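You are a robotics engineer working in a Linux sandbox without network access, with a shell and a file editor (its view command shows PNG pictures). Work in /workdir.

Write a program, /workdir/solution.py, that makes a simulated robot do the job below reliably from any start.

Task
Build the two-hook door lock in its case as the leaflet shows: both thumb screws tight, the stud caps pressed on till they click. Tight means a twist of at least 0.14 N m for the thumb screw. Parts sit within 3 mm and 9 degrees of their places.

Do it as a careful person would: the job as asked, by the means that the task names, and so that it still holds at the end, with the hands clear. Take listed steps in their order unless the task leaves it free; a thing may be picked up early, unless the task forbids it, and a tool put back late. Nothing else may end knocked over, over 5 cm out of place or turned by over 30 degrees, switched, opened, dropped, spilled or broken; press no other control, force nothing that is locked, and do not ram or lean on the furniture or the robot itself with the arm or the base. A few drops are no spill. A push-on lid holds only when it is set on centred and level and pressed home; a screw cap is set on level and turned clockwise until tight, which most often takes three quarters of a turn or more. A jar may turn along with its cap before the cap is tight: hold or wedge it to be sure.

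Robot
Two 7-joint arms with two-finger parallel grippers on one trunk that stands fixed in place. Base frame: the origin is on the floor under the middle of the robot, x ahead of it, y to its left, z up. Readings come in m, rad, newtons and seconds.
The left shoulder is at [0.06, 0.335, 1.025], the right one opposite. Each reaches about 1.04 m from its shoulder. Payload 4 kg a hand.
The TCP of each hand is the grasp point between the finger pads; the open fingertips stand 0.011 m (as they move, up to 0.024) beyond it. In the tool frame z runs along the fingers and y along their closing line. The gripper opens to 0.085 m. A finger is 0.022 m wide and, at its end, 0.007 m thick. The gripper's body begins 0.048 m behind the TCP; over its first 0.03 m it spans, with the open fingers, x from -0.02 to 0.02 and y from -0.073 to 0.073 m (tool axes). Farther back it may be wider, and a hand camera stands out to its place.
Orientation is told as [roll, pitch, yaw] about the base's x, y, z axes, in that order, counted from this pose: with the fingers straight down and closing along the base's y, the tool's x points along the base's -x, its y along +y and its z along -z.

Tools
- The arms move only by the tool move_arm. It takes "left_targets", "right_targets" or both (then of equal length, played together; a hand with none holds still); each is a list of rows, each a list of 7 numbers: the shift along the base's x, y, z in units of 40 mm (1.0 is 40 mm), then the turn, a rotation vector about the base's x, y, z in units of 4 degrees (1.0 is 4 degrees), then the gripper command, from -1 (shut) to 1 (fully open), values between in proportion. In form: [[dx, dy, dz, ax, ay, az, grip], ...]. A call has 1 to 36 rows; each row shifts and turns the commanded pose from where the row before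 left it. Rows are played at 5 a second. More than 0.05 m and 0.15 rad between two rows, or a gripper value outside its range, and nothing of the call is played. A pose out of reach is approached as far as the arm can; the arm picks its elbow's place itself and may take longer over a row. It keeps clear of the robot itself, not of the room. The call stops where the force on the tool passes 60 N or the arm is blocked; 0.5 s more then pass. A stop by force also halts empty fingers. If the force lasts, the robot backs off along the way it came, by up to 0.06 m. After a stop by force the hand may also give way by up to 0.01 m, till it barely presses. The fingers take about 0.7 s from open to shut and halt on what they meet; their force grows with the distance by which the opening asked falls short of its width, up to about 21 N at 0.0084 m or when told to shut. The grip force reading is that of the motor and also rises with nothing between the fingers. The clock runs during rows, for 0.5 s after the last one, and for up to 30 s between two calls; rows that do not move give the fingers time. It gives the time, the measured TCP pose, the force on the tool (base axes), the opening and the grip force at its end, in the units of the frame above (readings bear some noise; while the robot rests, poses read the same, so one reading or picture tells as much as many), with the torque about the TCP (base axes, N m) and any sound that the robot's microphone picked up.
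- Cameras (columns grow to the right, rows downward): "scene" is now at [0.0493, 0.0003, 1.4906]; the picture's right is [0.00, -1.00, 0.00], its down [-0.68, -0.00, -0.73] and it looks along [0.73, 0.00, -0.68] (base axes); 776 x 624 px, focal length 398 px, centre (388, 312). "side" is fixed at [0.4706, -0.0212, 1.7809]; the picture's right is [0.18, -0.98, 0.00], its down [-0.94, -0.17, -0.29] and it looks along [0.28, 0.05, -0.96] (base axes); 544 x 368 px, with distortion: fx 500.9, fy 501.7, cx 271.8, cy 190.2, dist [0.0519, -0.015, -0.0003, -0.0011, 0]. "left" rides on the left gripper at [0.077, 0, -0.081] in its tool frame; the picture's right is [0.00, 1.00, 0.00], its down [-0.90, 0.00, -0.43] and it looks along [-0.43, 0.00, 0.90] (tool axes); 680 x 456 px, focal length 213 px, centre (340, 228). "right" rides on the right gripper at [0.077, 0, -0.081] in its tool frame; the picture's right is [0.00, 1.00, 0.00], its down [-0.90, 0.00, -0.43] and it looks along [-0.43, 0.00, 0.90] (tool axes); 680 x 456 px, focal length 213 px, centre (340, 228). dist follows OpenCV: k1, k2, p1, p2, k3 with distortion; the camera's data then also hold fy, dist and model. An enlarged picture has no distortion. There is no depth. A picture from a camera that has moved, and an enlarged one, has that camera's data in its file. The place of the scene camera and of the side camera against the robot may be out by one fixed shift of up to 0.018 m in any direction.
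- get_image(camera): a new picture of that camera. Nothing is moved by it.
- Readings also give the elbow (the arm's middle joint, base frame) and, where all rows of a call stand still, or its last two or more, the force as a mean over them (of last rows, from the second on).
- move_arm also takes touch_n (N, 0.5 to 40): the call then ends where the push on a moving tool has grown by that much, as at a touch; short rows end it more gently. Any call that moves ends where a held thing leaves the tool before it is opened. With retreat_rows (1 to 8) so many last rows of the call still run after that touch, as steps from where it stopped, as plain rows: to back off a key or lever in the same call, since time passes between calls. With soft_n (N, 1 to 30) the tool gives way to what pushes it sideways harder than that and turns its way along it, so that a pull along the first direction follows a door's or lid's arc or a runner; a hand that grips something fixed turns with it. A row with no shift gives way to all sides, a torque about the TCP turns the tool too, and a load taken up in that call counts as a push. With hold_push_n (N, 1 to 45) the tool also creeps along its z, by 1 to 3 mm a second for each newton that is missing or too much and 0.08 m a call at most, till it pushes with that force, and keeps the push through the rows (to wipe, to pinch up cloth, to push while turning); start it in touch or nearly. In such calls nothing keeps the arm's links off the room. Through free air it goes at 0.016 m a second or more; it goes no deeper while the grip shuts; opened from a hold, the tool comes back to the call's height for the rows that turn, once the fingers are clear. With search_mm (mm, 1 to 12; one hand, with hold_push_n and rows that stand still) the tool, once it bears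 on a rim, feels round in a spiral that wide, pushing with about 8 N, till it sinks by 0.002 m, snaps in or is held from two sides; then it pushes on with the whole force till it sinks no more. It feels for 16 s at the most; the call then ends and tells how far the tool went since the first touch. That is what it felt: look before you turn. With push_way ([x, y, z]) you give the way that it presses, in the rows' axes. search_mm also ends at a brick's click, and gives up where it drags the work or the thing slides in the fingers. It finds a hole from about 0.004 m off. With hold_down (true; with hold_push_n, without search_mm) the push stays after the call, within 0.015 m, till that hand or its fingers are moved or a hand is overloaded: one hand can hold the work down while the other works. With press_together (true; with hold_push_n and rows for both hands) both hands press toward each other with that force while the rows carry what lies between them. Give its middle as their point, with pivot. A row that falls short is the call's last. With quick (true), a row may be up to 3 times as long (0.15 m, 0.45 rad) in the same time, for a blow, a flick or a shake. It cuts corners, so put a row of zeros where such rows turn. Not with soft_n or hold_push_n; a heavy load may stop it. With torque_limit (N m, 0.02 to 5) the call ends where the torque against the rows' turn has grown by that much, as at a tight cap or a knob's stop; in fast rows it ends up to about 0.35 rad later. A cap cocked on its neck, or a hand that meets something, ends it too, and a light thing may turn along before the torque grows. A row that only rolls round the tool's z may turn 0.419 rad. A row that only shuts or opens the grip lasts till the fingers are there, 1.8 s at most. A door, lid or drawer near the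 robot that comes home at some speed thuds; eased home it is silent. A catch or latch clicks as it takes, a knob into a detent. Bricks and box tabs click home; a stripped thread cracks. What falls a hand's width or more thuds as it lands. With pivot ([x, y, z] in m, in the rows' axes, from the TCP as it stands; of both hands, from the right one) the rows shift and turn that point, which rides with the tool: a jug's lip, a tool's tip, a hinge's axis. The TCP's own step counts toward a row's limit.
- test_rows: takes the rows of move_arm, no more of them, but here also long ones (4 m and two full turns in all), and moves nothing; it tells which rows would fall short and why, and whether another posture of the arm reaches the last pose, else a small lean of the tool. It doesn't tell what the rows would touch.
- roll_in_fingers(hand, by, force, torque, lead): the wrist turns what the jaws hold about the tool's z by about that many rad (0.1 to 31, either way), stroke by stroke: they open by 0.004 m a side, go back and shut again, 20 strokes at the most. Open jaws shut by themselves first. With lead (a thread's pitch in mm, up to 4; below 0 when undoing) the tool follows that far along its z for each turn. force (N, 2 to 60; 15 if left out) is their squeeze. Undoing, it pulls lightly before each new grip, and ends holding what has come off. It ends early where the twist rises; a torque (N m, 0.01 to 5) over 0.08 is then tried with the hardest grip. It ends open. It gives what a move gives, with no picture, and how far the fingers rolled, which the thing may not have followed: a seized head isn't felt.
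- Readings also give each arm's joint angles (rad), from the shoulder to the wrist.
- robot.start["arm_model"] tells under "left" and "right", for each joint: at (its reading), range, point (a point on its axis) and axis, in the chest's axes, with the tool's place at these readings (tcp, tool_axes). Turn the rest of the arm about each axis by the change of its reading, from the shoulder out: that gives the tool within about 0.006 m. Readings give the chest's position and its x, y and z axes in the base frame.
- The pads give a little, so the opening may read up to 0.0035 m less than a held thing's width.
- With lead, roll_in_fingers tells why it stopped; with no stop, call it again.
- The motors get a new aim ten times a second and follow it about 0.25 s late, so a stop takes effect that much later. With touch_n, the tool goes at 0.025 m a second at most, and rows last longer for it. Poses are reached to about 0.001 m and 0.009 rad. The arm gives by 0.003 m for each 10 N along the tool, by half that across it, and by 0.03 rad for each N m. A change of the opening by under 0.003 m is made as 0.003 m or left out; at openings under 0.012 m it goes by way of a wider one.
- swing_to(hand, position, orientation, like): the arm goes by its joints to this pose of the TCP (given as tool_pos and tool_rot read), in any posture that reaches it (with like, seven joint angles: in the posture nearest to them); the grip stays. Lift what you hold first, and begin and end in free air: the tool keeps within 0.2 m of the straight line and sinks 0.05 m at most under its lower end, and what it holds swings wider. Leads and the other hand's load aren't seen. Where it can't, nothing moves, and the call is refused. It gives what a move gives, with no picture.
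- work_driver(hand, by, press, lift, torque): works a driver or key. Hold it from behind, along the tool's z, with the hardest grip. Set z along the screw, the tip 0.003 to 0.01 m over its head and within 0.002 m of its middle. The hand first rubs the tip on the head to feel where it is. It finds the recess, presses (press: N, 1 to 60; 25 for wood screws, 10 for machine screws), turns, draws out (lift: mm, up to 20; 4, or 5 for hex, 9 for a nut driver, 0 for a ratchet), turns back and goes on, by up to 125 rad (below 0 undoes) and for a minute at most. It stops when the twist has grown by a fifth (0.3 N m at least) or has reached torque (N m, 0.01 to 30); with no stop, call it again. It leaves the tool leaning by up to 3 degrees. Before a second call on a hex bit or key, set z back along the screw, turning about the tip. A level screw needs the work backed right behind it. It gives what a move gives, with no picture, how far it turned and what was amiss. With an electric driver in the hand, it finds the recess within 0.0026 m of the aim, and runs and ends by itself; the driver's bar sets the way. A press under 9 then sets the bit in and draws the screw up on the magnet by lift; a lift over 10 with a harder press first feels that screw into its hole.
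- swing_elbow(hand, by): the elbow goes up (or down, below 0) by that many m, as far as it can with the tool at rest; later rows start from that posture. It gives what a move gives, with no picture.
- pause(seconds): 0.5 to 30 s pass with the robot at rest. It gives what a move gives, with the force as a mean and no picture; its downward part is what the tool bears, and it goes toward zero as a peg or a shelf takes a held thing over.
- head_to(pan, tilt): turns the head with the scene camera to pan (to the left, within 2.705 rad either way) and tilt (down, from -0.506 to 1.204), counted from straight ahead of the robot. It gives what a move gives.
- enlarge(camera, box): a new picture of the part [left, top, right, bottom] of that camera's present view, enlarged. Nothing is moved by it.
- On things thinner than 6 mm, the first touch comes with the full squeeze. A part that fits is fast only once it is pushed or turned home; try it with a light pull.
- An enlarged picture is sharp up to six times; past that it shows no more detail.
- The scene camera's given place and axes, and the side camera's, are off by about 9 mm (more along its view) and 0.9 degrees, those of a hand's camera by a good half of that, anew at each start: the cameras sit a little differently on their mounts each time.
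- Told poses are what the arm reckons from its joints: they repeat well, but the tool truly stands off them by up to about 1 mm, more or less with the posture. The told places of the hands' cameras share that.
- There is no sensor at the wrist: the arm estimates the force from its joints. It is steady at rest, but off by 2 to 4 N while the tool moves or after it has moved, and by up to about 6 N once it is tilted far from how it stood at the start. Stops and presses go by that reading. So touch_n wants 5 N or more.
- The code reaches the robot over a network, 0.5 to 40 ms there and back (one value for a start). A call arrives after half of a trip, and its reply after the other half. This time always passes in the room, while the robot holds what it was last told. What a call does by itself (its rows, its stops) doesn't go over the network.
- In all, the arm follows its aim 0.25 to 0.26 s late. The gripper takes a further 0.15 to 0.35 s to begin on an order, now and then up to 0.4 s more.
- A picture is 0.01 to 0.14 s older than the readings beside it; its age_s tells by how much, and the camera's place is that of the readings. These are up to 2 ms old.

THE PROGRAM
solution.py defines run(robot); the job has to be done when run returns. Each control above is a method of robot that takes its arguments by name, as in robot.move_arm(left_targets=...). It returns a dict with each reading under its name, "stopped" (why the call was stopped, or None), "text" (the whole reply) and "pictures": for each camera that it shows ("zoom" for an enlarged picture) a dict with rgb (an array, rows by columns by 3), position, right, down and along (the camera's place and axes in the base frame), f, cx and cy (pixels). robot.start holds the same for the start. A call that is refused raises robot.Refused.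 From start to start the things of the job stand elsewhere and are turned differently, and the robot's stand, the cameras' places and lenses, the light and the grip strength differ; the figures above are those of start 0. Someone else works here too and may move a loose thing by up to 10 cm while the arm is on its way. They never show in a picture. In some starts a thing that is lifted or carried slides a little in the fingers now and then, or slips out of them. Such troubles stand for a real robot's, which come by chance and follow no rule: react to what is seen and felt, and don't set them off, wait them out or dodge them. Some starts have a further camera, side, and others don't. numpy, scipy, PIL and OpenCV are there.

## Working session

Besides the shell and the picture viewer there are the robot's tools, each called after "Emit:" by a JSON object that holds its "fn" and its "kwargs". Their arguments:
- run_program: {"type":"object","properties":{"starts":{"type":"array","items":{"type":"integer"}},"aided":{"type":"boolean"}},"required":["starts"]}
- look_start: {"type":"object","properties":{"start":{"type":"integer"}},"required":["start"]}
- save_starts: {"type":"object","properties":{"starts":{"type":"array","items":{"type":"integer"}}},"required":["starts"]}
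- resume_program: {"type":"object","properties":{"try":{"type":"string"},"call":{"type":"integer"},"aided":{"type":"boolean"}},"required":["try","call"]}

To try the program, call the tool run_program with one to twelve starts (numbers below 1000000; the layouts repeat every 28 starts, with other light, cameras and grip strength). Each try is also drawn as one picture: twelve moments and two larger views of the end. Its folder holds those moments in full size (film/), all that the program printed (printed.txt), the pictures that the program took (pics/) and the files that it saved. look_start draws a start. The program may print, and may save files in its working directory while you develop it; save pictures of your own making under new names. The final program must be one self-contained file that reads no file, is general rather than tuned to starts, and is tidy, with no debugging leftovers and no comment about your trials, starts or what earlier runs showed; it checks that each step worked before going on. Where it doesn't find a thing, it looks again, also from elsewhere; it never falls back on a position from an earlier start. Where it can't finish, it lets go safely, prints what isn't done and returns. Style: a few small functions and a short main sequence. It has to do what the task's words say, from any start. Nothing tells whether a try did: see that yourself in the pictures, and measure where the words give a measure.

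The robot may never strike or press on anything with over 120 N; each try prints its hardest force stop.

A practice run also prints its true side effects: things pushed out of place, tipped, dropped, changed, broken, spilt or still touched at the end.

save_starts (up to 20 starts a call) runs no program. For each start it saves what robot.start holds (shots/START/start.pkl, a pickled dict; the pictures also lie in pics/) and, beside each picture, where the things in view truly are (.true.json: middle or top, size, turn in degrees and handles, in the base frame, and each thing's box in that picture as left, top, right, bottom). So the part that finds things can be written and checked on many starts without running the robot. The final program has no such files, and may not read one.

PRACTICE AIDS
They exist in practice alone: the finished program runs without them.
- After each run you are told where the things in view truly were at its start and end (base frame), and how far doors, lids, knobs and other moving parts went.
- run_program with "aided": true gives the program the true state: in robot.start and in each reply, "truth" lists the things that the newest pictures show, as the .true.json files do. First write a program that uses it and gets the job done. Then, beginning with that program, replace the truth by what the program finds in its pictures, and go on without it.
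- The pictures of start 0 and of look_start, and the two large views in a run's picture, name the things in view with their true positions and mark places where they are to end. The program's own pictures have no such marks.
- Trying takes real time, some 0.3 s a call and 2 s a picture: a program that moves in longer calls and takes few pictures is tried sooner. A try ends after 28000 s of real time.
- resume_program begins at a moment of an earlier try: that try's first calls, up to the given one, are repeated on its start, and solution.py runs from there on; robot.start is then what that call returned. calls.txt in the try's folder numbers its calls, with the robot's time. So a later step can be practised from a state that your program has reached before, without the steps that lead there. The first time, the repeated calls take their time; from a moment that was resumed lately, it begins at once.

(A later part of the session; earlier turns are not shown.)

```bash
cd /workdir && ls && wc -l src/*.py
```

```text
__pycache__
build.sh
dev
mont.py
pics
runs
shots
solution.py
src
start0
tmp
    17 src/00_head.py
   203 src/10_geometry.py
   102 src/20_parts.py
   139 src/22_kinds.py
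    34 src/25_gripper.py
   229 src/30_vision.py
   225 src/35_survey.py
   101 src/37_search.py
   239 src/40_hand.py
   228 src/50_plan.py
   355 src/60_bench.py
   223 src/70_job.py
  2095 total
```

```bash
cd /workdir && cat src/60_bench.py
```

```text
# ---------------------------------------------------------------- looking at things and moving them

OUTLOOKS = ((660, 110, 370), (620, 40, 300), (690, 190, 440))
TURNING_LANE = (580.0, 660.0)
# The likely shifts and turns of a held part in the tool's axes: gripped firmly, after a slide, after a long one.
SLIDES = (((0.7, 0.3, 0.2), (0.3, 0.3, 1)), ((3, 0.3, 3), (0.5, 6, 2)), ((6, 0.3, 6), (0.5, 15, 4)))


@dataclass
class Load:
    """A held thing, its pose in the tool's frame, and the width at which it is gripped."""
    thing: Thing
    held: np.ndarray
    width: float


def missing(things):
    return [kind for kind in KINDS.values() for _ in range(kind.count - sum(thing.kind is kind for thing in things))]


def other_rests(thing):
    """All the ways in which a thing might lie on the table where it is."""
    kind, middle = thing.kind, thing.middle
    return [pose((*middle[:2], TABLE), yaw) @ pose(apply(rest, kind.shape.middle) * (-1, -1, 0)) @ rest
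            for rest in kind.rests for yaw in kind.yaws(rest, 20)]


def credit(shape, found, view):
    """The evidence for a fit, of which little is left where the table shows inside its outline."""
    bareness = contour(shape, found.pose, view).bareness(0.5, 70) if found.evidence > 0 else 1.0
    return found.evidence * (1 - bareness) ** 6 * marking(shape, found.pose, view)


def locate_in_hand(hand, doubt=0.08):
    """Finds how a held thing sits in the fingers; a slide is believed where it suits the picture better by doubt."""
    load = hand.load
    if abs(hand.opening - load.width) > 3:
        hand.load = Load(load.thing, load.held, hand.opening) if hand.opening > 2 else None
        raise Trouble(f"the {load.thing.kind.name} slipped in the fingers")
    shape, guess = load.thing.kind.shape, hand.tool @ load.held
    view, pinch = hand.look(apply(guess, shape.corners)), hand.tool @ pose((0, 0, fingertip(load.width) - 5))
    fits = [fit(shape, guess, freedom(guess, shifts, turns, pinch), [view]) for shifts, turns in SLIDES]
    load.held = inv(hand.tool) @ fits[np.argmax([found.support - k * doubt for k, found in enumerate(fits)])].pose


class Bench:
    """The two hands, the table, the known things on it, the site of the lock, and of each kind the one handled last."""

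    def __init__(self, robot):
        self.hands = [Hand(robot, "left", 1), Hand(robot, "right", -1)]
        self.things, self.table, self.site, self.handled, self.surveys = [], None, None, {}, 0

    @property
    def lock(self):
        return [thing for thing in self.things if thing.seat is not None]

    @property
    def loose(self):
        return [thing for thing in self.things if thing.seat is None]

    def whole_lock(self):
        """The lock as far as it is built, as one thing."""
        kind = Kind("lock", 1, "grey", 360)
        kind.shape = Assembly([(thing.kind.shape, inv(self.site) @ thing.pose) for thing in self.lock])
        return Thing(kind, self.site)

    def vacancies(self, kind):
        """Where the seats are that still wait for parts of a kind."""
        seats = [self.site @ pose(seat) for name, *seat in LEAFLET if name == kind.name]
        return seats[sum(thing.kind is kind for thing in self.lock):]

    def note_lock_at(self, place, yaw):
        site = pose((*place[:2], TABLE), yaw)
        for thing in self.lock:
            thing.pose = site @ inv(self.site) @ thing.pose
        self.site = site

    def obstacles(self, *but):
        return np.concatenate([thing.skin for thing in self.things if thing not in but] + [self.table.backdrop])

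    def neighbours(self, thing):
        return [other.body for other in self.things if other is not thing and
                norm(other.middle - thing.middle) < other.kind.shape.radius + thing.kind.shape.radius + 20]

    def overlapping(self, thing):
        """The other things that reach over or under a thing."""
        return [other for other in self.things
                if other is not thing and cdist(thing.skin[::3, :2], other.skin[::3, :2]).min() < 2]

    def taken(self, but=None):
        """Clouds of points on the other things and on the lock's site."""
        site = [] if self.site is None else [apply(self.site, SITE)]
        return [thing.skin for thing in self.things if thing is not but] + site

    def use(self, hand):
        """Gets the other hand out of the way."""
        for other in self.hands:
            if other is not hand and norm(offset(other.tool, other.home)[:3]) > 20:
                self.travel(other, other.home)
        return hand

    def travel(self, hand, goal):
        """Takes a hand and its load over everything to a goal, turning well off the leaflet."""
        change = hand.stance(goal) - hand.stance(hand.tool)
        if norm(change[:2]) < 8 and norm(change[3:]) < 5:
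            return hand.move(raised(goal, max(0, -change[2])), goal)
        load = [apply(hand.load.held, hand.load.thing.kind.shape.corners)] if hand.load else []
        corners = np.concatenate([*load, *(list(itertools.product(*box.T)) for box in gripper_boxes(hand.opening))])
        ceiling = 12 + max([TABLE + 45] + [thing.corners[:, 2].max() for thing in self.things])

        def over(T, near=0.0, far=np.inf, spare=0.0):
            lift = max(0, ceiling + spare - apply(T, corners)[:, 2].min())
            return pose((np.clip(T[0, 3], near, far) - T[0, 3], 0, lift)) @ T

        near, far = TURNING_LANE
        if abs(hand.wrist_turn(goal) - hand.wrist_turn(hand.tool)) > 40:
            upright = over(tool_pose(*hand.stance(hand.tool)[:4]), near, far, 0 if hand.load else 40)
            hand.move(over(hand.tool), over(hand.tool, far=far), upright)
            hand.swing(hand.tool[:3, 3], hand.wrist_turn(goal))
        hand.move(over(hand.tool), over(hand.tool, far=far), over(goal, far=far), over(goal), goal)

    def view_from(self, hand, x, y, height):
        """A wide view down from a place over the table."""
        self.use(hand).asked = FULLY_OPEN
        hand.relevel(-hand.level)
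        tool = tool_pose(0, 0, 0, 180, 15)
        self.travel(hand, pose((x, y, TABLE + height) - apply(tool, hand.mount[:3, 3])) @ tool)
        return hand.overlook()

    def scan_table(self):
        """Views of the whole table, from other places each time."""
        x, *sides = OUTLOOKS[self.surveys % len(OUTLOOKS)]
        self.surveys += 1
        return [Scan(self.view_from(hand, x, y * hand.sign, 360), self.table) for hand in self.hands for y in sides]

    def take_stock(self, scans):
        """Brings the list of things up to date from the scans, and gives those that are new in it."""
        lock = self.lock
        whole = [self.whole_lock()] if lock else []
        known = [thing for thing in whole + self.loose
                 if thing.perched or thing.kind.name in ("rack", "stand") or still_there(thing, scans, self.things)]
        wanted = [thing.kind for thing in whole if thing not in known] + missing(lock + known)
        found = find_things(scans, wanted, known) if wanted else []
        self.things = lock + [thing for thing in known + found if thing.kind.name in KINDS]
        for thing in found:
            if thing.kind.name == "lock" and norm(thing.pose[:, 3] - self.site[:, 3]) < 120:
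                self.note_lock_at(thing.pose[:, 3], bearing(thing.pose[:, 0]))
        self.table = Table(scans, self.things)
        for hand in self.hands:
            hand.bound = max(OWN_HALF_WIDTH, self.table.half_width(hand.sign) - 60)
        return found

    def survey(self, afresh=False):
        """Looks over the table till every thing is found, and takes a close look at those that have moved.

        A lost part is also searched for where it was last and in the lock. Each round asks for less evidence."""
        if afresh:
            self.things = self.lock
        for rigour, sides in ((1.0, ()), (0.7, (70, -70)), (0.35, ())):
            for thing in self.take_stock(self.scan_table()):
                if thing.fallen and thing.kind.grips:
                    self.examine(thing, rigour)
            for kind, thing in self.handled.items():
                for spot in [apply(self.site, side * X) for side in sides] or [thing.middle]:
                    if kind in missing(self.things):
                        self.search_near(kind, spot, rigour)
            if not missing(self.things):
                return

    def examine(self, thing, rigour):
        """Sees from close by how a thing lies that may have fallen. If it is not there it is forgotten."""
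        plan = not self.overlapping(thing) and best_plan(self.hands, thing, [thing.pose], [0], self.obstacles(thing))
        if not plan or self.locate(self.approach(thing, plan, 45), thing) < 0.15 + 0.3 * rigour:
            self.things.remove(thing)
            self.search_near(thing.kind, thing.middle, rigour, [thing.pose])

    def search_near(self, kind, spot, rigour, guesses=()):
        """Looks from three sides for a part that may have fallen onto or between other things near a spot."""
        hand, (x, y) = self.hands[int(spot[1] < 0)], np.clip(spot[:2], (575, -420), (720, 420))
        views = [self.view_from(hand, x + ahead, y + aside, 230) for ahead, aside in ((-35, -55), (-35, 55), (45, 0))]
        if self.lock:
            lock = self.whole_lock()
            found = fit(*lock.body, freedom(lock.pose, (2, 2, 0), (0, 0, 1.5)), views)
            if found.support > 0.42:
                self.note_lock_at(found.pose[:, 3], bearing(found.pose[:, 0]))
            guesses = [*guesses, *self.vacancies(kind)]
        found, gain = search(kind, spot[:2], views, self.things, guesses)
        if gain > 11 * rigour * kind.shape.radius and self.table.bears(apply(found, kind.shape.middle)):
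            thing = Thing(kind, kind.settled(found), fallen=True)
            if self.overlapping(thing) or norm(apply(found, kind.shape.corners) - thing.corners, axis=1).max() > 4:
                thing.pose, thing.perched = found, True
            self.things.append(thing)

    def locate(self, hand, thing):
        """Finds a thing again from close by, however it lies if it may have fallen, and tells how well that fits."""
        def near(guess):
            turns = (2 * aloft, 2 * aloft, 1.5 if shape.radius > 60 and not doubtful else 5)
            sinking = 3 if racked else 1.3 * thing.perched
            return fit(shape, guess, freedom(guess, (2.5, 2.5, sinking), turns, pose(apply(guess, shape.middle))), [view], others)

        shape, others = thing.kind.shape, self.neighbours(thing)
        racked, doubtful = thing.kind.name in RACKED and not thing.perched, thing.fallen and not thing.perched
        aloft, view = racked or thing.perched, hand.look(thing.corners, 20 if doubtful else 12)
        yaws = range(0, 180, 15) if thing.kind.name == "cylinder" and thing.upright else (0,)
        found = best_fit(near(thing.pose @ pose(yaw=yaw)) for yaw in yaws)
        if doubtful:
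            rival = max(map(near, other_rests(thing)), key=lambda rival: credit(shape, rival, view))
            found = rival if credit(shape, rival, view) > 1.1 * credit(shape, found, view) else found
        off_rack = racked and found.pose[2, 3] < TABLE + 3.5
        thing.pose = pose((*found.pose[:2, 3], TABLE), bearing(found.pose[:, 0])) if off_rack else found.pose
        return found.support

    def locate_lock(self, hand, seat, others=()):
        """Finds the lock again, and the hand's height over it, as they are at a seat."""
        lock, focus = self.whole_lock(), seat[:3, 3]
        view = hand.look(lock.corners, 5)
        for wide, least in ((1, 0.42), (3, 0.3)):
            found = fit(*lock.body, freedom(lock.pose, (2 * wide, 2 * wide, 1), (0.3, 0.3, wide)), [view], others)
            if found.support > least:
                there, yaw = apply(found.pose, focus), bearing(found.pose[:, 0])
                hand.relevel(TABLE + focus[2] - there[2])
                return self.note_lock_at(there - turn((0, 0, yaw)) @ focus, yaw)
        raise Trouble("the lock is not where it was")

    def approach(self, thing, plan, height):
        """Brings a plan's hand, with open fingers, to a height over its grasp."""
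        self.use(plan.hand).asked = min(FULLY_OPEN, plan.opening)
        self.travel(plan.hand, raised(thing.pose @ plan.tool, height))
        return plan.hand

    def reach_down(self, hand, grasp, deeper=0.0):
        """Lowers the open fingers to a grasp, and deeper if they can, and tells whether they got there.

        Where the table is near and within their reach they touch it first, which gives the true height."""
        hand.trim(raised(grasp, 10), (0.6, 0.6, 2, 0.6, 0.6, 0.8))
        gap = tip_height(grasp, hand.opening)
        if gap > 14 or overreach(raised(grasp, -gap), gripper_boxes(hand.opening), self.obstacles(), 0.5) > -2:
            return not hand.feel(hand.tool[2, 3] - grasp[2, 3] + deeper, stride=3) or hand.tool[2, 3] < grasp[2, 3] + 1.5
        touched = hand.feel(tip_height(hand.tool, hand.opening) + 9)
        error = tip_height(hand.tool, hand.opening)
        if not touched or error > 2.5:
            return False
        hand.relevel(-error)
        return not hand.play([np.r_[Z * max(gap, 1), 0, 0, 0], STILL])

    def grip(self, thing, plan):
        """Grips a thing from just over it and lifts it. A hold that fails is liked less from then on."""
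        hand, grasp, width = plan.hand, thing.pose @ plan.tool, plan.hold.grip.width
        reached = self.reach_down(hand, grasp, 2.0 * thing.perched)
        self.things.remove(thing)
        if reached:
            hand.open_to(0)
        if abs(hand.opening - width) > 2.5:
            plan.hold.cost += 3
            raise Trouble(f"the fingers did not close on the {thing.kind.name}")
        thing.perched = False
        hand.load = Load(thing, pose((inv(hand.tool) @ grasp)[:3, 3] * (1, 0, 1)) @ inv(plan.tool), width)
        hand.move(raised(hand.tool, 36), stride=12)

    def pick(self, thing, goals, extra):
        """Looks at a thing from close by and takes it up so that it can go to one of the goals."""
        self.handled[thing.kind], up = thing, thing.pose[2, :3]
        plan = best_plan(self.hands, thing, goals, extra, self.obstacles(thing))
        if plan is None:
            self.pull_out(thing)
            raise Trouble(f"the {thing.kind.name} could not be taken as it lay")
        hand = self.approach(thing, plan, 45)
        if self.locate(hand, thing) < 0.2:
            self.things.remove(thing)
        if thing not in self.things or up @ thing.pose[2, :3] < 0.9:
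            raise Trouble(f"the {thing.kind.name} is not as it was")
        plan = best_plan([hand], thing, goals, extra, self.obstacles(thing)) or plan
        self.approach(thing, plan, 10)
        self.grip(thing, plan)
        return plan

    def pull_out(self, thing):
        """Takes a part anyhow, though it may turn in the fingers, and lays it on a free spot, to be found anew."""
        rough = self.handled[thing.kind] = as_it_lies(thing)
        spots, extra = clear_spots(self.table, rough.kind, rough.kind.rests[0], self.taken(thing), 100)
        plan = best_plan(self.hands, rough, spots, extra, self.obstacles(thing))
        if plan is None:
            raise Trouble(f"no hand can take the {thing.kind.name}")
        hand, goal = self.approach(rough, plan, 10), spots[plan.goal] @ plan.tool
        if self.reach_down(hand, rough.pose @ plan.tool, 2.0 * thing.perched):
            hand.open_to(0)
        self.things.remove(thing)
        if hand.opening > 2 and not hand.asked:
            hand.load = Load(rough, inv(plan.tool), hand.opening)
            hand.move(raised(hand.tool, 36), stride=12)
            self.travel(hand, raised(goal, 40))
            hand.feel(44)
            hand.load = None
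            hand.open_to(plan.opening)
        hand.let_go()

    def set_down(self, hand, spot):
        """Sets a held thing down on the table."""
        load = hand.load
        self.travel(hand, raised(spot, 45) @ inv(load.held))
        locate_in_hand(hand)
        goal = spot @ inv(load.held)
        goal = raised(goal, max(0, -tip_height(goal, load.width)))
        hand.move(raised(goal, 12), stride=15)
        hand.feel(17)
        if hand.tool[2, 3] > goal[2, 3] + 4:
            self.table.top[self.table.cells(load.thing.skin)] = False
            raise Trouble(f"something is in the way of the {load.thing.kind.name}")
        load.thing.pose = load.thing.kind.settled(pose((*(hand.tool - goal)[:2, 3], 0)) @ spot)
        self.things.append(load.thing)
        hand.let_go()

    def shift(self, thing, spots, extra):
        """Takes a thing to one of some spots on the table."""
        plan = self.pick(thing, spots, extra)
        self.set_down(plan.hand, spots[plan.goal])

    def stopovers(self, thing, goal):
        lock = np.concatenate([other.skin for other in self.lock] + [self.table.backdrop])
        return stopovers(self.hands, self.table, thing, self.taken(thing), goal, lock)

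    def put_aside(self, thing):
        """Takes a loose part to a free spot from which it can go to its seat later."""
        self.shift(thing, *self.stopovers(thing, self.vacancies(thing.kind)[0]))

    def make_room(self, thing):
        """Puts the nearest loose part aside if it is such parts that keep the hands from a thing, and tells whether it did."""
        gaps = {other: cdist(other.skin[::5], thing.skin[::5]).min() for other in self.loose
                if other is not thing and other.kind.grips}
        near = [other for other in gaps if gaps[other] < 70]
        crowded = near and best_plan(self.hands, thing, [thing.pose], [0], self.obstacles(thing, *near))
        if crowded:
            self.put_aside(min(near, key=gaps.get))
        return crowded

    def unstack(self):
        """Puts aside what has fallen onto the lock or onto other parts."""
        for thing in self.loose:
            if thing.perched and any(other.kind.grips for other in self.overlapping(thing)):
                self.put_aside(thing)

    def free_hands(self):
        """Sets down what a hand still holds, to be found anew, and lifts the hands off the work."""
        for hand in self.hands:
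            if hand.load:
                kind, grasp = hand.load.thing.kind, inv(hand.load.held)
                groups = [clear_spots(self.table, kind, rest, self.taken()) for rest in kind.rests]
                spots, costs = map(np.concatenate, zip(*groups))
                costs += hand.strain(spots @ grasp) + norm(spots[:, :2, 3] - hand.tool[:2, 3], axis=1) / 100
                if not np.isfinite(costs).any():
                    raise Trouble(f"there is no room for the {kind.name}")
                self.set_down(hand, spots[costs.argmin()])
                self.things.pop()
            elif hand.tool[2, 3] < TABLE + 100:
                hand.let_go()
```

```bash
cd /workdir && cat src/50_plan.py
```

```text
# ---------------------------------------------------------------- choosing a hand, a grip and a way

NOTHING = np.zeros((0, 3))
DETOUR = 8.0
PLAIN = ("plunger", "detent", "guide", "lever")


@dataclass
class Hold:
    """A way to grip a part: the tool's pose in the part's frame with the fingers as deep as they need go,
    and points between the gripped faces with their places along the grip's span."""
    grip: Grip
    tool: np.ndarray
    patch: np.ndarray
    along: np.ndarray
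    cost: float

    def backed(self, by):
        return self.tool @ pose((0, 0, -by))

    def looseness(self, back):
        """A cost for how little of the pads, and how far from the grip's middle, bears on the part."""
        x, _, z = apply(inv(self.backed(back)), self.patch).T
        bite = np.minimum(PAD_WIDTH / 2 - np.abs(x), fingertip(self.grip.width) - z)
        if bite.max() < 1.7:
            return np.inf
        return 10 / min(bite.max(), 7) + abs(self.along[bite > 0].mean()) / 6

    def clearance(self, T, points, spare, margin):
        """How far the tool must back off, with the part at T, to be clear of the table and the points."""
        tool, width = T @ self.tool, self.grip.width
        if tool[2, 2] > -0.45:
            return 99.0
        boxes = gripper_boxes(width, width + spare)
        lowest = np.where(tool[2, :3] > 0, boxes[:, 0], boxes[:, 1]) @ tool[2, :3] + tool[2, 3] - TABLE
        sunk = max(0.6 - lowest[:6].min(), 6 - lowest[6:].min()) / -tool[2, 2]
        crowded = overreach(tool, boxes, points, margin) + min(1.0, 0.1 * np.ptp(self.grip.heights))
        return np.clip(max(sunk, crowded), 0, 99)


def overreach(tool, boxes, points, margin):
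    """How far the tool must back off along its axis for its boxes, widened by a margin, to be clear of the points."""
    x, y, z = apply(inv(tool), points).T
    near = (np.abs(x) < 110) & (np.abs(y) < 80) & (z < 30)
    x, y, z = x[near], np.abs(y[near]), z[near]
    inside = [z[(x > low[0] - margin) & (x < high[0] + margin) & (y > low[1] - margin) & (y < high[1] + margin)] - high[2]
              for low, high in boxes if high[1] > 0]
    return -np.concatenate(inside + [[99.0]]).min()


def corner_grips(kind):
    """Grips on opposite corners of a plain small part, for where its faces can't be got at."""
    for across in range(0, 180, 15) if kind.name in PLAIN else ():
        outline, frame = kind.shape.solids[0].rings[1, :, :2], turn((0, 0, across))[:2, :2]
        ends = outline[[np.argmin(outline @ frame[:, 0]), np.argmax(outline @ frame[:, 0])]]
        width, skew = np.abs((ends[1] - ends[0]) @ frame)
        if across % 90 and skew < min(14, 0.45 * width):
            yield Grip(width, across, (-1, 1), (0, kind.shape.high[2] - skew / 3), 8 - skew / 2, ends.mean(0), 12)


def end_grips(kind):
    """The grip on the top and the foot of a small part, for when it lies on its side."""
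    (x0, y0, _), (x1, y1, height) = 0.8 * kind.shape.low, kind.shape.high * (0.8, 0.8, 1)
    return [Grip(height, 0, (y0, y1), (x0, x1), 6, (-height / 2, 0), 3, 90)] * (kind.name in PLAIN + ("cylinder", "cap"))


def as_it_lies(thing):
    """A stand-in for a thing, with grips from all sides on it as it lies: across its centroid, or if perched beside it."""
    frame = pose((*apply(thing.pose, thing.kind.shape.centroid)[:2], thing.skin[:, 2].min()))
    shape, grips = Assembly([(thing.kind.shape, inv(frame) @ thing.pose)]), []
    for across, station in itertools.product(range(0, 180, 5), range(-36, 37, 12) if thing.perched else (0,)):
        axes = turn((0, 0, across))
        turned = shape.skin @ axes
        between = turned[np.abs(turned[:, 1] - station) < PAD_WIDTH / 2]
        (near, _, low), (far, _, high) = between.min(0, initial=np.inf), between.max(0, initial=-np.inf)
        if near < 0 < far < near + FULLY_OPEN - APPROACH and high > low + 2:
            centre, cost = axes[:2, :2] @ ((near + far) / 2, station), (far - near + abs(station)) / 5
            grips.append(Grip(far - near, across, (-1, 1), (low, high), 8 * (not thing.perched), tuple(centre), cost))
    kind = Kind("part", 1, thing.kind.tone, 360, grips=tuple(grips))
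    kind.shape = shape
    return Thing(kind, frame, perched=thing.perched)


@cache
def holds_of(kind):
    holds = []
    for grip in (*kind.grips, *corner_grips(kind), *end_grips(kind)):
        bearings = range(0, 360, ROUND) if grip.across is None else (grip.across, grip.across + 180)
        (u0, u1), (z0, z1) = grip.span, grip.heights
        patch = np.mgrid[u0:u1 + 0.1, :1, z0:z1 + 0.1:0.5].reshape(3, -1).T
        for across, shift, tilt in itertools.product(bearings, set(grip.shift * np.linspace(-1, 1, 5)), range(-180, 180, 10)):
            frame = pose(rot=turn(grip.roll * Y)) @ pose((*grip.centre, 0), across - 90)
            pinch = tool_pose(0, 0, (z0 + min(z1, z0 + 14)) / 2, 0, tilt) @ pose((shift, 0, 8 - fingertip(grip.width)))
            hold = Hold(grip, frame @ pinch, apply(frame, patch), patch[:, 0], grip.cost + abs(shift) / 30)
            if any((rest @ hold.tool)[2, 2] < -0.45 for rest in kind.rests):
                own = overreach(hold.tool, gripper_boxes(grip.width + 1.5, grip.width + APPROACH), kind.shape.skin, 0)
                hold.tool = hold.backed(max(0, own + 1))
                holds += [hold] * bool(hold.looseness(0) < np.inf)
    return holds


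@dataclass
class Plan:
    """A hand, its hold, its tool's pose in the part's frame, its opening, and which of the goals the part is to go to."""
    hand: Hand
    hold: Hold
    tool: np.ndarray
    opening: float
    goal: int
    cost: float


def around(points, T, radius=230):
    return points[norm(points[:, :2] - T[:2, 3], axis=1) < radius]


def best_plan(hands, thing, goals, extra, points, spare=APPROACH):
    """The cheapest way to take a thing to one of the goals, each with an extra cost, or None.

    A thing that has fallen onto others is best taken by tall faces, and if need be with little opening to spare."""
    start, goals = thing.pose, np.array(goals)
    holds = [hold for hold in holds_of(thing.kind) if (start @ hold.tool)[2, 2] < -0.45]
    tools = np.array([hold.tool for hold in holds]).reshape(-1, 4, 4)
    bounds = np.array([hand.strain(start @ tools) + hand.strain(goals[:, None] @ tools) for hand in hands])
    bounds += np.array([hold.cost + 40 * thing.perched / np.ptp(hold.grip.heights) for hold in holds])
    bounds += np.reshape(extra, (-1, 1))
    near_start, near_goal = around(points, start), cache(lambda g: around(points, goals[g]))
    at_start = cache(lambda h: holds[h].clearance(start, near_start, spare, (spare - 2.5) / 3))
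    at_goal = cache(lambda g, h: holds[h].clearance(goals[g], near_goal(g), RELEASE, 0.5))
    start_cost = cache(lambda h: holds[h].looseness(at_start(h)))
    best, limit = None, np.inf
    for k, g, h in zip(*np.unravel_index(np.argsort(bounds, None), bounds.shape)):
        if not bounds[k, g, h] + 1.4 < limit or at_goal.cache_info().currsize > 2000:
            break
        if bounds[k, g, h] + start_cost(h) < limit:
            back = max(at_start(h), at_goal(g, h) - thing.kind.drop * (goals[g, 2, 3] > TABLE + 1))
            cost = bounds[k, g, h] + holds[h].looseness(back)
            if cost < limit:
                best, limit = Plan(hands[k], holds[h], holds[h].backed(back), holds[h].grip.width + spare, g, cost), cost
    if best is None and thing.perched and spare == APPROACH:
        return best_plan(hands, thing, goals, extra, points, 3.0)
    return best


def hold_costs(hands, kind, places, points):
    """Half the cost of each hand and hold, for each of many places where a part lies the same way up."""
    holds, near = holds_of(kind), around(points, places[0])
    own = np.array([hold.cost + hold.looseness(hold.clearance(places[0], near, RELEASE, 0.5)) for hold in holds]) / 2
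    usable = np.isfinite(own)
    tools = places[:, None] @ np.array([hold.tool for hold in holds])[usable]
    costs = np.full((len(places), len(hands), len(holds)), np.inf, np.float32)
    costs[:, :, usable] = own[usable] + np.stack([hand.strain(tools) for hand in hands], 1)
    return costs


def clear_spots(table, kind, rest, clouds, most=2000):
    """The roomiest places on the table where a part may be set down among the clouds of points, and a cost for each."""
    step = 20 if kind.shape.radius > 60 else 30
    spots = np.array([pose((x, y, TABLE), yaw) for yaw in range(0, 360, 30)
                      for x in range(520, 790, step) for y in range(-440, 441, step)]) @ rest
    sample = kind.shape.skin[::len(kind.shape.skin) // 150 + 1]
    room = table.room(clouds, sample @ spots[:, :3, :3].transpose(0, 2, 1) + spots[:, None, :3, 3]).min(1)
    if room.max() <= 14:
        raise Trouble(f"there is no room for the {kind.name}")
    best = np.argsort(np.random.default_rng(0).uniform(0, 15, len(room)) - np.minimum(room, 45))
    best = best[room[best] > 14][:most]
    return spots[best], np.maximum(45 - room[best], 0) / 5


def stopovers(hands, table, thing, clouds, goal, lock):
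    """The best places to set a thing down on its way to a goal in the lock, and what each leaves to be paid.

    A part that has fallen over is stood upright first, which may take several stops."""
    kind, groups = thing.kind, []

    def costs_at(places):
        palms = np.einsum("sij,hj->shi", places, [hold.tool @ (0, 0, -90, 1) for hold in holds_of(kind)])
        cramped = (palms[..., 2] < TABLE + 75) & (table.room([*clouds, table.backdrop], palms, edge=False) < 65)
        return hold_costs(hands, kind, places, NOTHING) + np.float32(8) * cramped[:, None]

    for rest in kind.rests[:1 if thing.upright else None]:
        places, crowding = clear_spots(table, kind, rest, clouds, 2000 if thing.upright else 500)
        leaving, lying = costs_at(places), np.full(len(places), 0 if rest is kind.rests[0] else np.inf)
        for lean in [rest] if thing.upright else kind.leans(rest):
            spots = places @ inv(rest) @ lean
            groups.append((spots, crowding, lying, leaving, leaving if lean is rest else costs_at(spots)))
    spots, crowding, lying, leaving, arriving = map(np.concatenate, zip(*groups))
    onward = (leaving + hold_costs(hands, kind, goal[None], lock)).min((1, 2)) + crowding + lying
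    for _ in range(3):
        by_hold = (arriving + onward[:, None, None]).min(0)
        onward = np.minimum(onward, (leaving + by_hold).min((1, 2)) + crowding + DETOUR)
    onward += norm(spots[:, :2, 3] - thing.pose[:2, 3], axis=1) / 200
    whole = (arriving + hold_costs(hands, kind, thing.pose[None], np.concatenate(clouds))).min((1, 2)) + onward
    best = np.argsort(whole)[:200]
    return spots[best], onward[best]


SITE = np.array([(x, y, 0) for x in np.linspace(-126, 126, 43) for y in np.linspace(-32, 36, 12)] +
                [(x, y, 0) for x in np.linspace(-66, 80, 25) for y in np.linspace(-53, -32, 5)])


def in_the_way(thing, site):
    """How far a thing is from where the lock will take up room with the case at a site."""
    return cdist(thing.skin[::len(thing.skin) // 60 + 1, :2], apply(site, SITE)[:, :2]).min()


def site_costs(hands, table, case, things):
    """Sites for the case, its present one first, with a cost for the reach and the clearing that each would take."""
    sites = np.array([case.pose] + [pose((x, y, TABLE), side * 90 + yaw) for side in BOTH for yaw in range(-30, 31, 10)
                                    for x in range(550, 720, 10) for y in range(-150, 151, 10)])
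    points = SITE @ sites[:, :3, :3].transpose(0, 2, 1) + sites[:, None, :3, 3]
    room = table.room([thing.skin for thing in things if not thing.kind.grips], points).min(1)
    sites, points, room = (values[room > 8] for values in (sites, points, room))
    costs = np.maximum(25 - room, 0) / 6 + np.maximum(70 - table.room([], points).min(1), 0) / 15
    costs += np.array([5.0 * (not np.allclose(site, case.pose)) for site in sites])
    for thing in things:
        if thing.kind.grips and thing is not case:
            gap = table.room([thing.skin], points, edge=False).min(1)
            costs += np.where(gap < 12, 20 if thing.kind.name == "screw" else 12, np.maximum(35 - gap, 0) / 8)
    for name, *seat in LEAFLET:
        seats = sites[:, :3, :3] @ seat + sites[:, :3, 3]
        spans = np.array([norm(seats[:, :2] - hand.shoulder[:2], axis=1) for hand in hands])
        costs += np.maximum(spans.min(0) - 690, 0) / (1 if name == "screw" else 6)
        for thing in (thing for thing in things if thing.kind.name == name):
            far = [max(norm(thing.middle[:2] - hand.shoulder[:2]) - 710, 0) / 25 for hand in hands]
            direct = (np.maximum(spans - 680, 0) / 10 + np.array(far)[:, None]).min(0)
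            costs += np.minimum(direct, min(far) + 8) / thing.kind.count
    return sites, costs
```

```bash
cd /workdir && cat src/70_job.py
```

```text
# ---------------------------------------------------------------- the job

TRIES = 10
TIGHT_NM, LAST_TWIST_NM = 0.15, 0.25
# Where a part is aimed at each try, off its seat along the tool's x and y.
AIMS = ((0, 0), (0, 0), (1.5, 0), (-1.5, 0), (0, 1), (0, -1), (3, 0), (-3, 0))


def get_ready(bench):
    """Brings the arms into their working posture and gauges their cameras."""
    for hand in bench.hands:
        hand.swing(hand.home[:3, 3], hand.wrist_turn(hand.home))
    for hand in bench.hands:
        bench.use(hand).gauge_camera()


def named(things, name):
    found = [thing for thing in things if thing.kind.name == name]
    if not found:
        raise Trouble(f"the {name} was not found")
    return found


def set_up_case(bench):
    """Puts the case where both hands reach it well, after clearing that place."""
    case, = named(bench.things, "case")
    sites, costs = site_costs(bench.hands, bench.table, case, bench.things)
    bench.site = sites[costs.argmin()]
    for thing in bench.loose:
        if thing is not case and thing.kind.grips and in_the_way(thing, bench.site) < 10:
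            bench.put_aside(thing)
    if not np.allclose(bench.site, case.pose):
        bench.shift(case, [bench.site], [0])
    bench.site, case.seat = case.pose, np.eye(4)


def place_of(bench, kind, seat):
    """Where a seat is now, going by the part that it mates with."""
    mate, = named(bench.lock, MATES.get(kind.name, "case"))
    place = pose(mate.pose[:3, 3], bearing(mate.pose[:, 0])) @ inv(mate.seat) @ seat
    return raised(place, TABLE + seat[2, 3] - place[2, 3])


def fetch(bench, kind, goals):
    """Takes up a part for one of the goals, first standing it up or moving it where that makes for a better way."""
    def direct_cost(thing):
        plan = thing.upright and best_plan(bench.hands, thing, goals, [0] * len(goals), bench.obstacles(thing))
        return plan.cost if plan else np.inf

    thing = min(named(bench.loose, kind.name), key=direct_cost)
    for _ in range(4):
        direct = direct_cost(thing)
        if direct < 12:
            break
        spots, extra = bench.stopovers(thing, goals[0])
        detour = best_plan(bench.hands, thing, spots, extra, bench.obstacles(thing))
        if detour and detour.cost + DETOUR / 2 < direct:
            bench.shift(thing, spots, extra)
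        elif direct < np.inf or not bench.make_room(thing):
            break
    return thing, bench.pick(thing, goals, [0] * len(goals))


def press_home(hand, goal):
    """Presses on a held part that has met something, and tells whether it has entered its seat."""
    if hand.tool[2, 3] > goal[2, 3] + 0.7:
        hand.press(12)
    return hand.tool[2, 3] < goal[2, 3] + 4


def click_on(hand, place):
    """Presses the cap at a place with the shut fingertips, and tells whether it has clicked and not popped off since."""
    def clicked():
        return hand.heard.rfind("snap") > hand.heard.rfind("pop")

    over, opening = hand.tool, hand.asked
    touch = pose(apply(place, SHAPES["cap"].high * Z), rot=over[:3, :3]) @ pose((0, 0, -fingertip(0)))
    hand.open_to(0)
    hand.move(raised(touch, 12), stride=12)
    hand.feel(16)
    for force in (32, 42):
        if not clicked():
            hand.press(force)
    hand.move(raised(touch, 20), over, stride=12)
    hand.open_to(opening)
    return clicked()


def insert(bench, hand, seat):
    """Lowers a held part into its seat and lets go of it."""
    load, kind, hand.heard = hand.load, hand.load.thing.kind, ""
    for k, aim in enumerate(AIMS):
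        bench.travel(hand, raised(place_of(bench, kind, seat), kind.entry + 25) @ inv(load.held))
        locate_in_hand(hand, 0.02 if k == 1 else 0.08)
        bench.locate_lock(hand, seat, [(kind.shape, hand.tool @ load.held)])
        goal = place_of(bench, kind, seat) @ inv(load.held) @ pose((*aim, 0))
        hand.move(raised(goal, kind.entry + 4), stride=12)
        hand.trim(raised(goal, kind.entry + 4), (0.3, 0.3, 2, 0.4, 0.4, 0.2 if kind.shape.radius > 60 else 0.6))
        hand.feel(kind.entry + 8)
        if press_home(hand, goal):
            return hand.let_go()
        hand.move(raised(hand.tool, kind.entry + 12), stride=12)
    raise Trouble(f"the {kind.name} does not go in")


def inspect(bench, hand, thing, seat, depth=1.0):
    """Looks at a part in the lock, and gives its fit as it is and its pose if it is level and at its seat's height."""
    thing.pose = place_of(bench, thing.kind, seat)
    bench.locate_lock(hand, seat, [thing.body] * (thing.seat is None))
    thing.pose = place_of(bench, thing.kind, seat)
    view, others = hand.look(thing.corners), bench.neighbours(thing)
    free = fit(*thing.body, freedom(thing.pose, (1, 1, depth), (1, 1, 2)), [view], others)
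    return free, fit(*thing.body, freedom(thing.pose, (1, 1, 0), (0, 0, 2)), [view], others).pose


def fit_part(bench, name, *seat):
    """Puts a part into its seat and sees that it sits there."""
    kind = KINDS[name]
    seats = [pose(seat, yaw) for yaw in range(0, 360, kind.period)]
    thing, plan = fetch(bench, kind, [place_of(bench, kind, seat) for seat in seats])
    hand, seat = plan.hand, seats[plan.goal]
    for again, least in ((False, 0.4), (True, 0.2), (True, 0.2)):
        if again:
            bench.approach(thing, plan, 10)
            bench.grip(thing, plan)
        insert(bench, hand, seat)
        home = name != "cap" or click_on(hand, place_of(bench, kind, seat))
        bench.things.append(thing)
        found, level = inspect(bench, hand, thing, seat)
        miss = offset(found.pose, thing.pose)
        if home and found.support > least and norm(miss[:2]) < 2.5 and abs(miss[2]) < 2.2 and norm(miss[3:]) < 6:
            thing.pose, thing.seat = level, seat
            return
        if found.support > 0.4:
            thing.pose = found.pose
    raise Trouble(f"the {name} does not sit right")


def turn_till_tight(hand, travel):
    """Rolls a gripped screw in till it is tight, gives it a last hard twist, and tells whether it then stays tight.

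    Between the rolls the open fingers follow the head down, by its travel at most."""
    def resists(by, torque):
        reply = hand.call("roll_in_fingers", hand=hand.side, by=by, torque=torque, lead=1.0)
        return "torque asked for" in (reply["stopped"] or "")

    start = hand.tool[2, 3]
    for rolls in range(1, 7):
        if resists(31, TIGHT_NM):
            resists(1, LAST_TWIST_NM)
            if resists(1, TIGHT_NM):
                return True
        hand.trim(raised(hand.tool, start - min(2 * rolls, travel) - hand.tool[2, 3]), (2, 2, 0.6, 2, 2, 2))
    return False


def tighten(bench, screw):
    """Grips a screw's head from straight above, turns it tight and sees that it has gone home."""
    head = screw.kind.grips[0]
    grasps = np.array([tool_pose(0, 0, head.heights[0] + 4 + fingertip(head.width), yaw) for yaw in range(0, 360, ROUND)])
    costs = np.array([hand.strain(screw.pose @ grasps) for hand in bench.hands])
    k, g = np.unravel_index(costs.argmin(), costs.shape)
    hand, grasp = bench.use(bench.hands[k]), grasps[g]
    hand.asked = head.width + APPROACH
    bench.travel(hand, raised(screw.pose @ grasp, 45))
    bench.locate_lock(hand, screw.seat)
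    goal = screw.pose @ grasp
    hand.move(raised(goal, 10), stride=12)
    if not bench.reach_down(hand, goal):
        raise Trouble("the fingers met something over the screw")
    hand.open_to(0)
    hand.press(6)
    hand.asked = head.width + APPROACH
    tight = turn_till_tight(hand, screw.pose[2, 3] - TABLE - TIGHT_SCREW_HEIGHT)
    hand.let_go()
    screw.seat = raised(screw.seat, TIGHT_SCREW_HEIGHT - screw.seat[2, 3])
    found, _ = inspect(bench, hand, screw, screw.seat, depth=2.0)
    short = found.pose[2, 3] - screw.pose[2, 3]
    if not tight or short > 2:
        screw.pose = raised(screw.pose, max(0, short))
        raise Trouble("the screw is not tight")


def tighten_screws(bench):
    for screw in named(bench.lock, "screw")[::-1]:
        tighten(bench, screw)


def withdraw(bench):
    bench.free_hands()
    bench.use(None)


def persist(bench, step, *arguments):
    """Does a step, with a new look at the table after each failure, and tells whether it got done.

    At every fourth try it no longer trusts what it took the loose things for. It gives up on a trouble that stays."""
    troubles = []
    for attempt in range(TRIES):
        try:
            if attempt and bench.table:
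                bench.free_hands()
                bench.survey(afresh=attempt % 4 == 0)
                bench.unstack()
            step(bench, *arguments)
            return True
        except Trouble as trouble:
            print(f"Trouble: {trouble}.")
            troubles.append(str(trouble))
            if troubles.count(troubles[-1]) > 4:
                break
    return False


def run(robot):
    bench = Bench(robot)
    steps = [("ready the hands", get_ready), ("find the parts", Bench.survey), ("set the case ready", set_up_case),
             *((f"fit the {part[0]}", fit_part, *part) for part in INSIDE), ("tighten the screws", tighten_screws),
             *((f"fit the {part[0]}", fit_part, *part) for part in OUTSIDE)]
    while steps and persist(bench, *steps[0][1:]):
        steps.pop(0)
    persist(bench, withdraw)
    print("Not done: " + ", ".join(step[0] for step in steps) + "." if steps else "The lock is built.")
```

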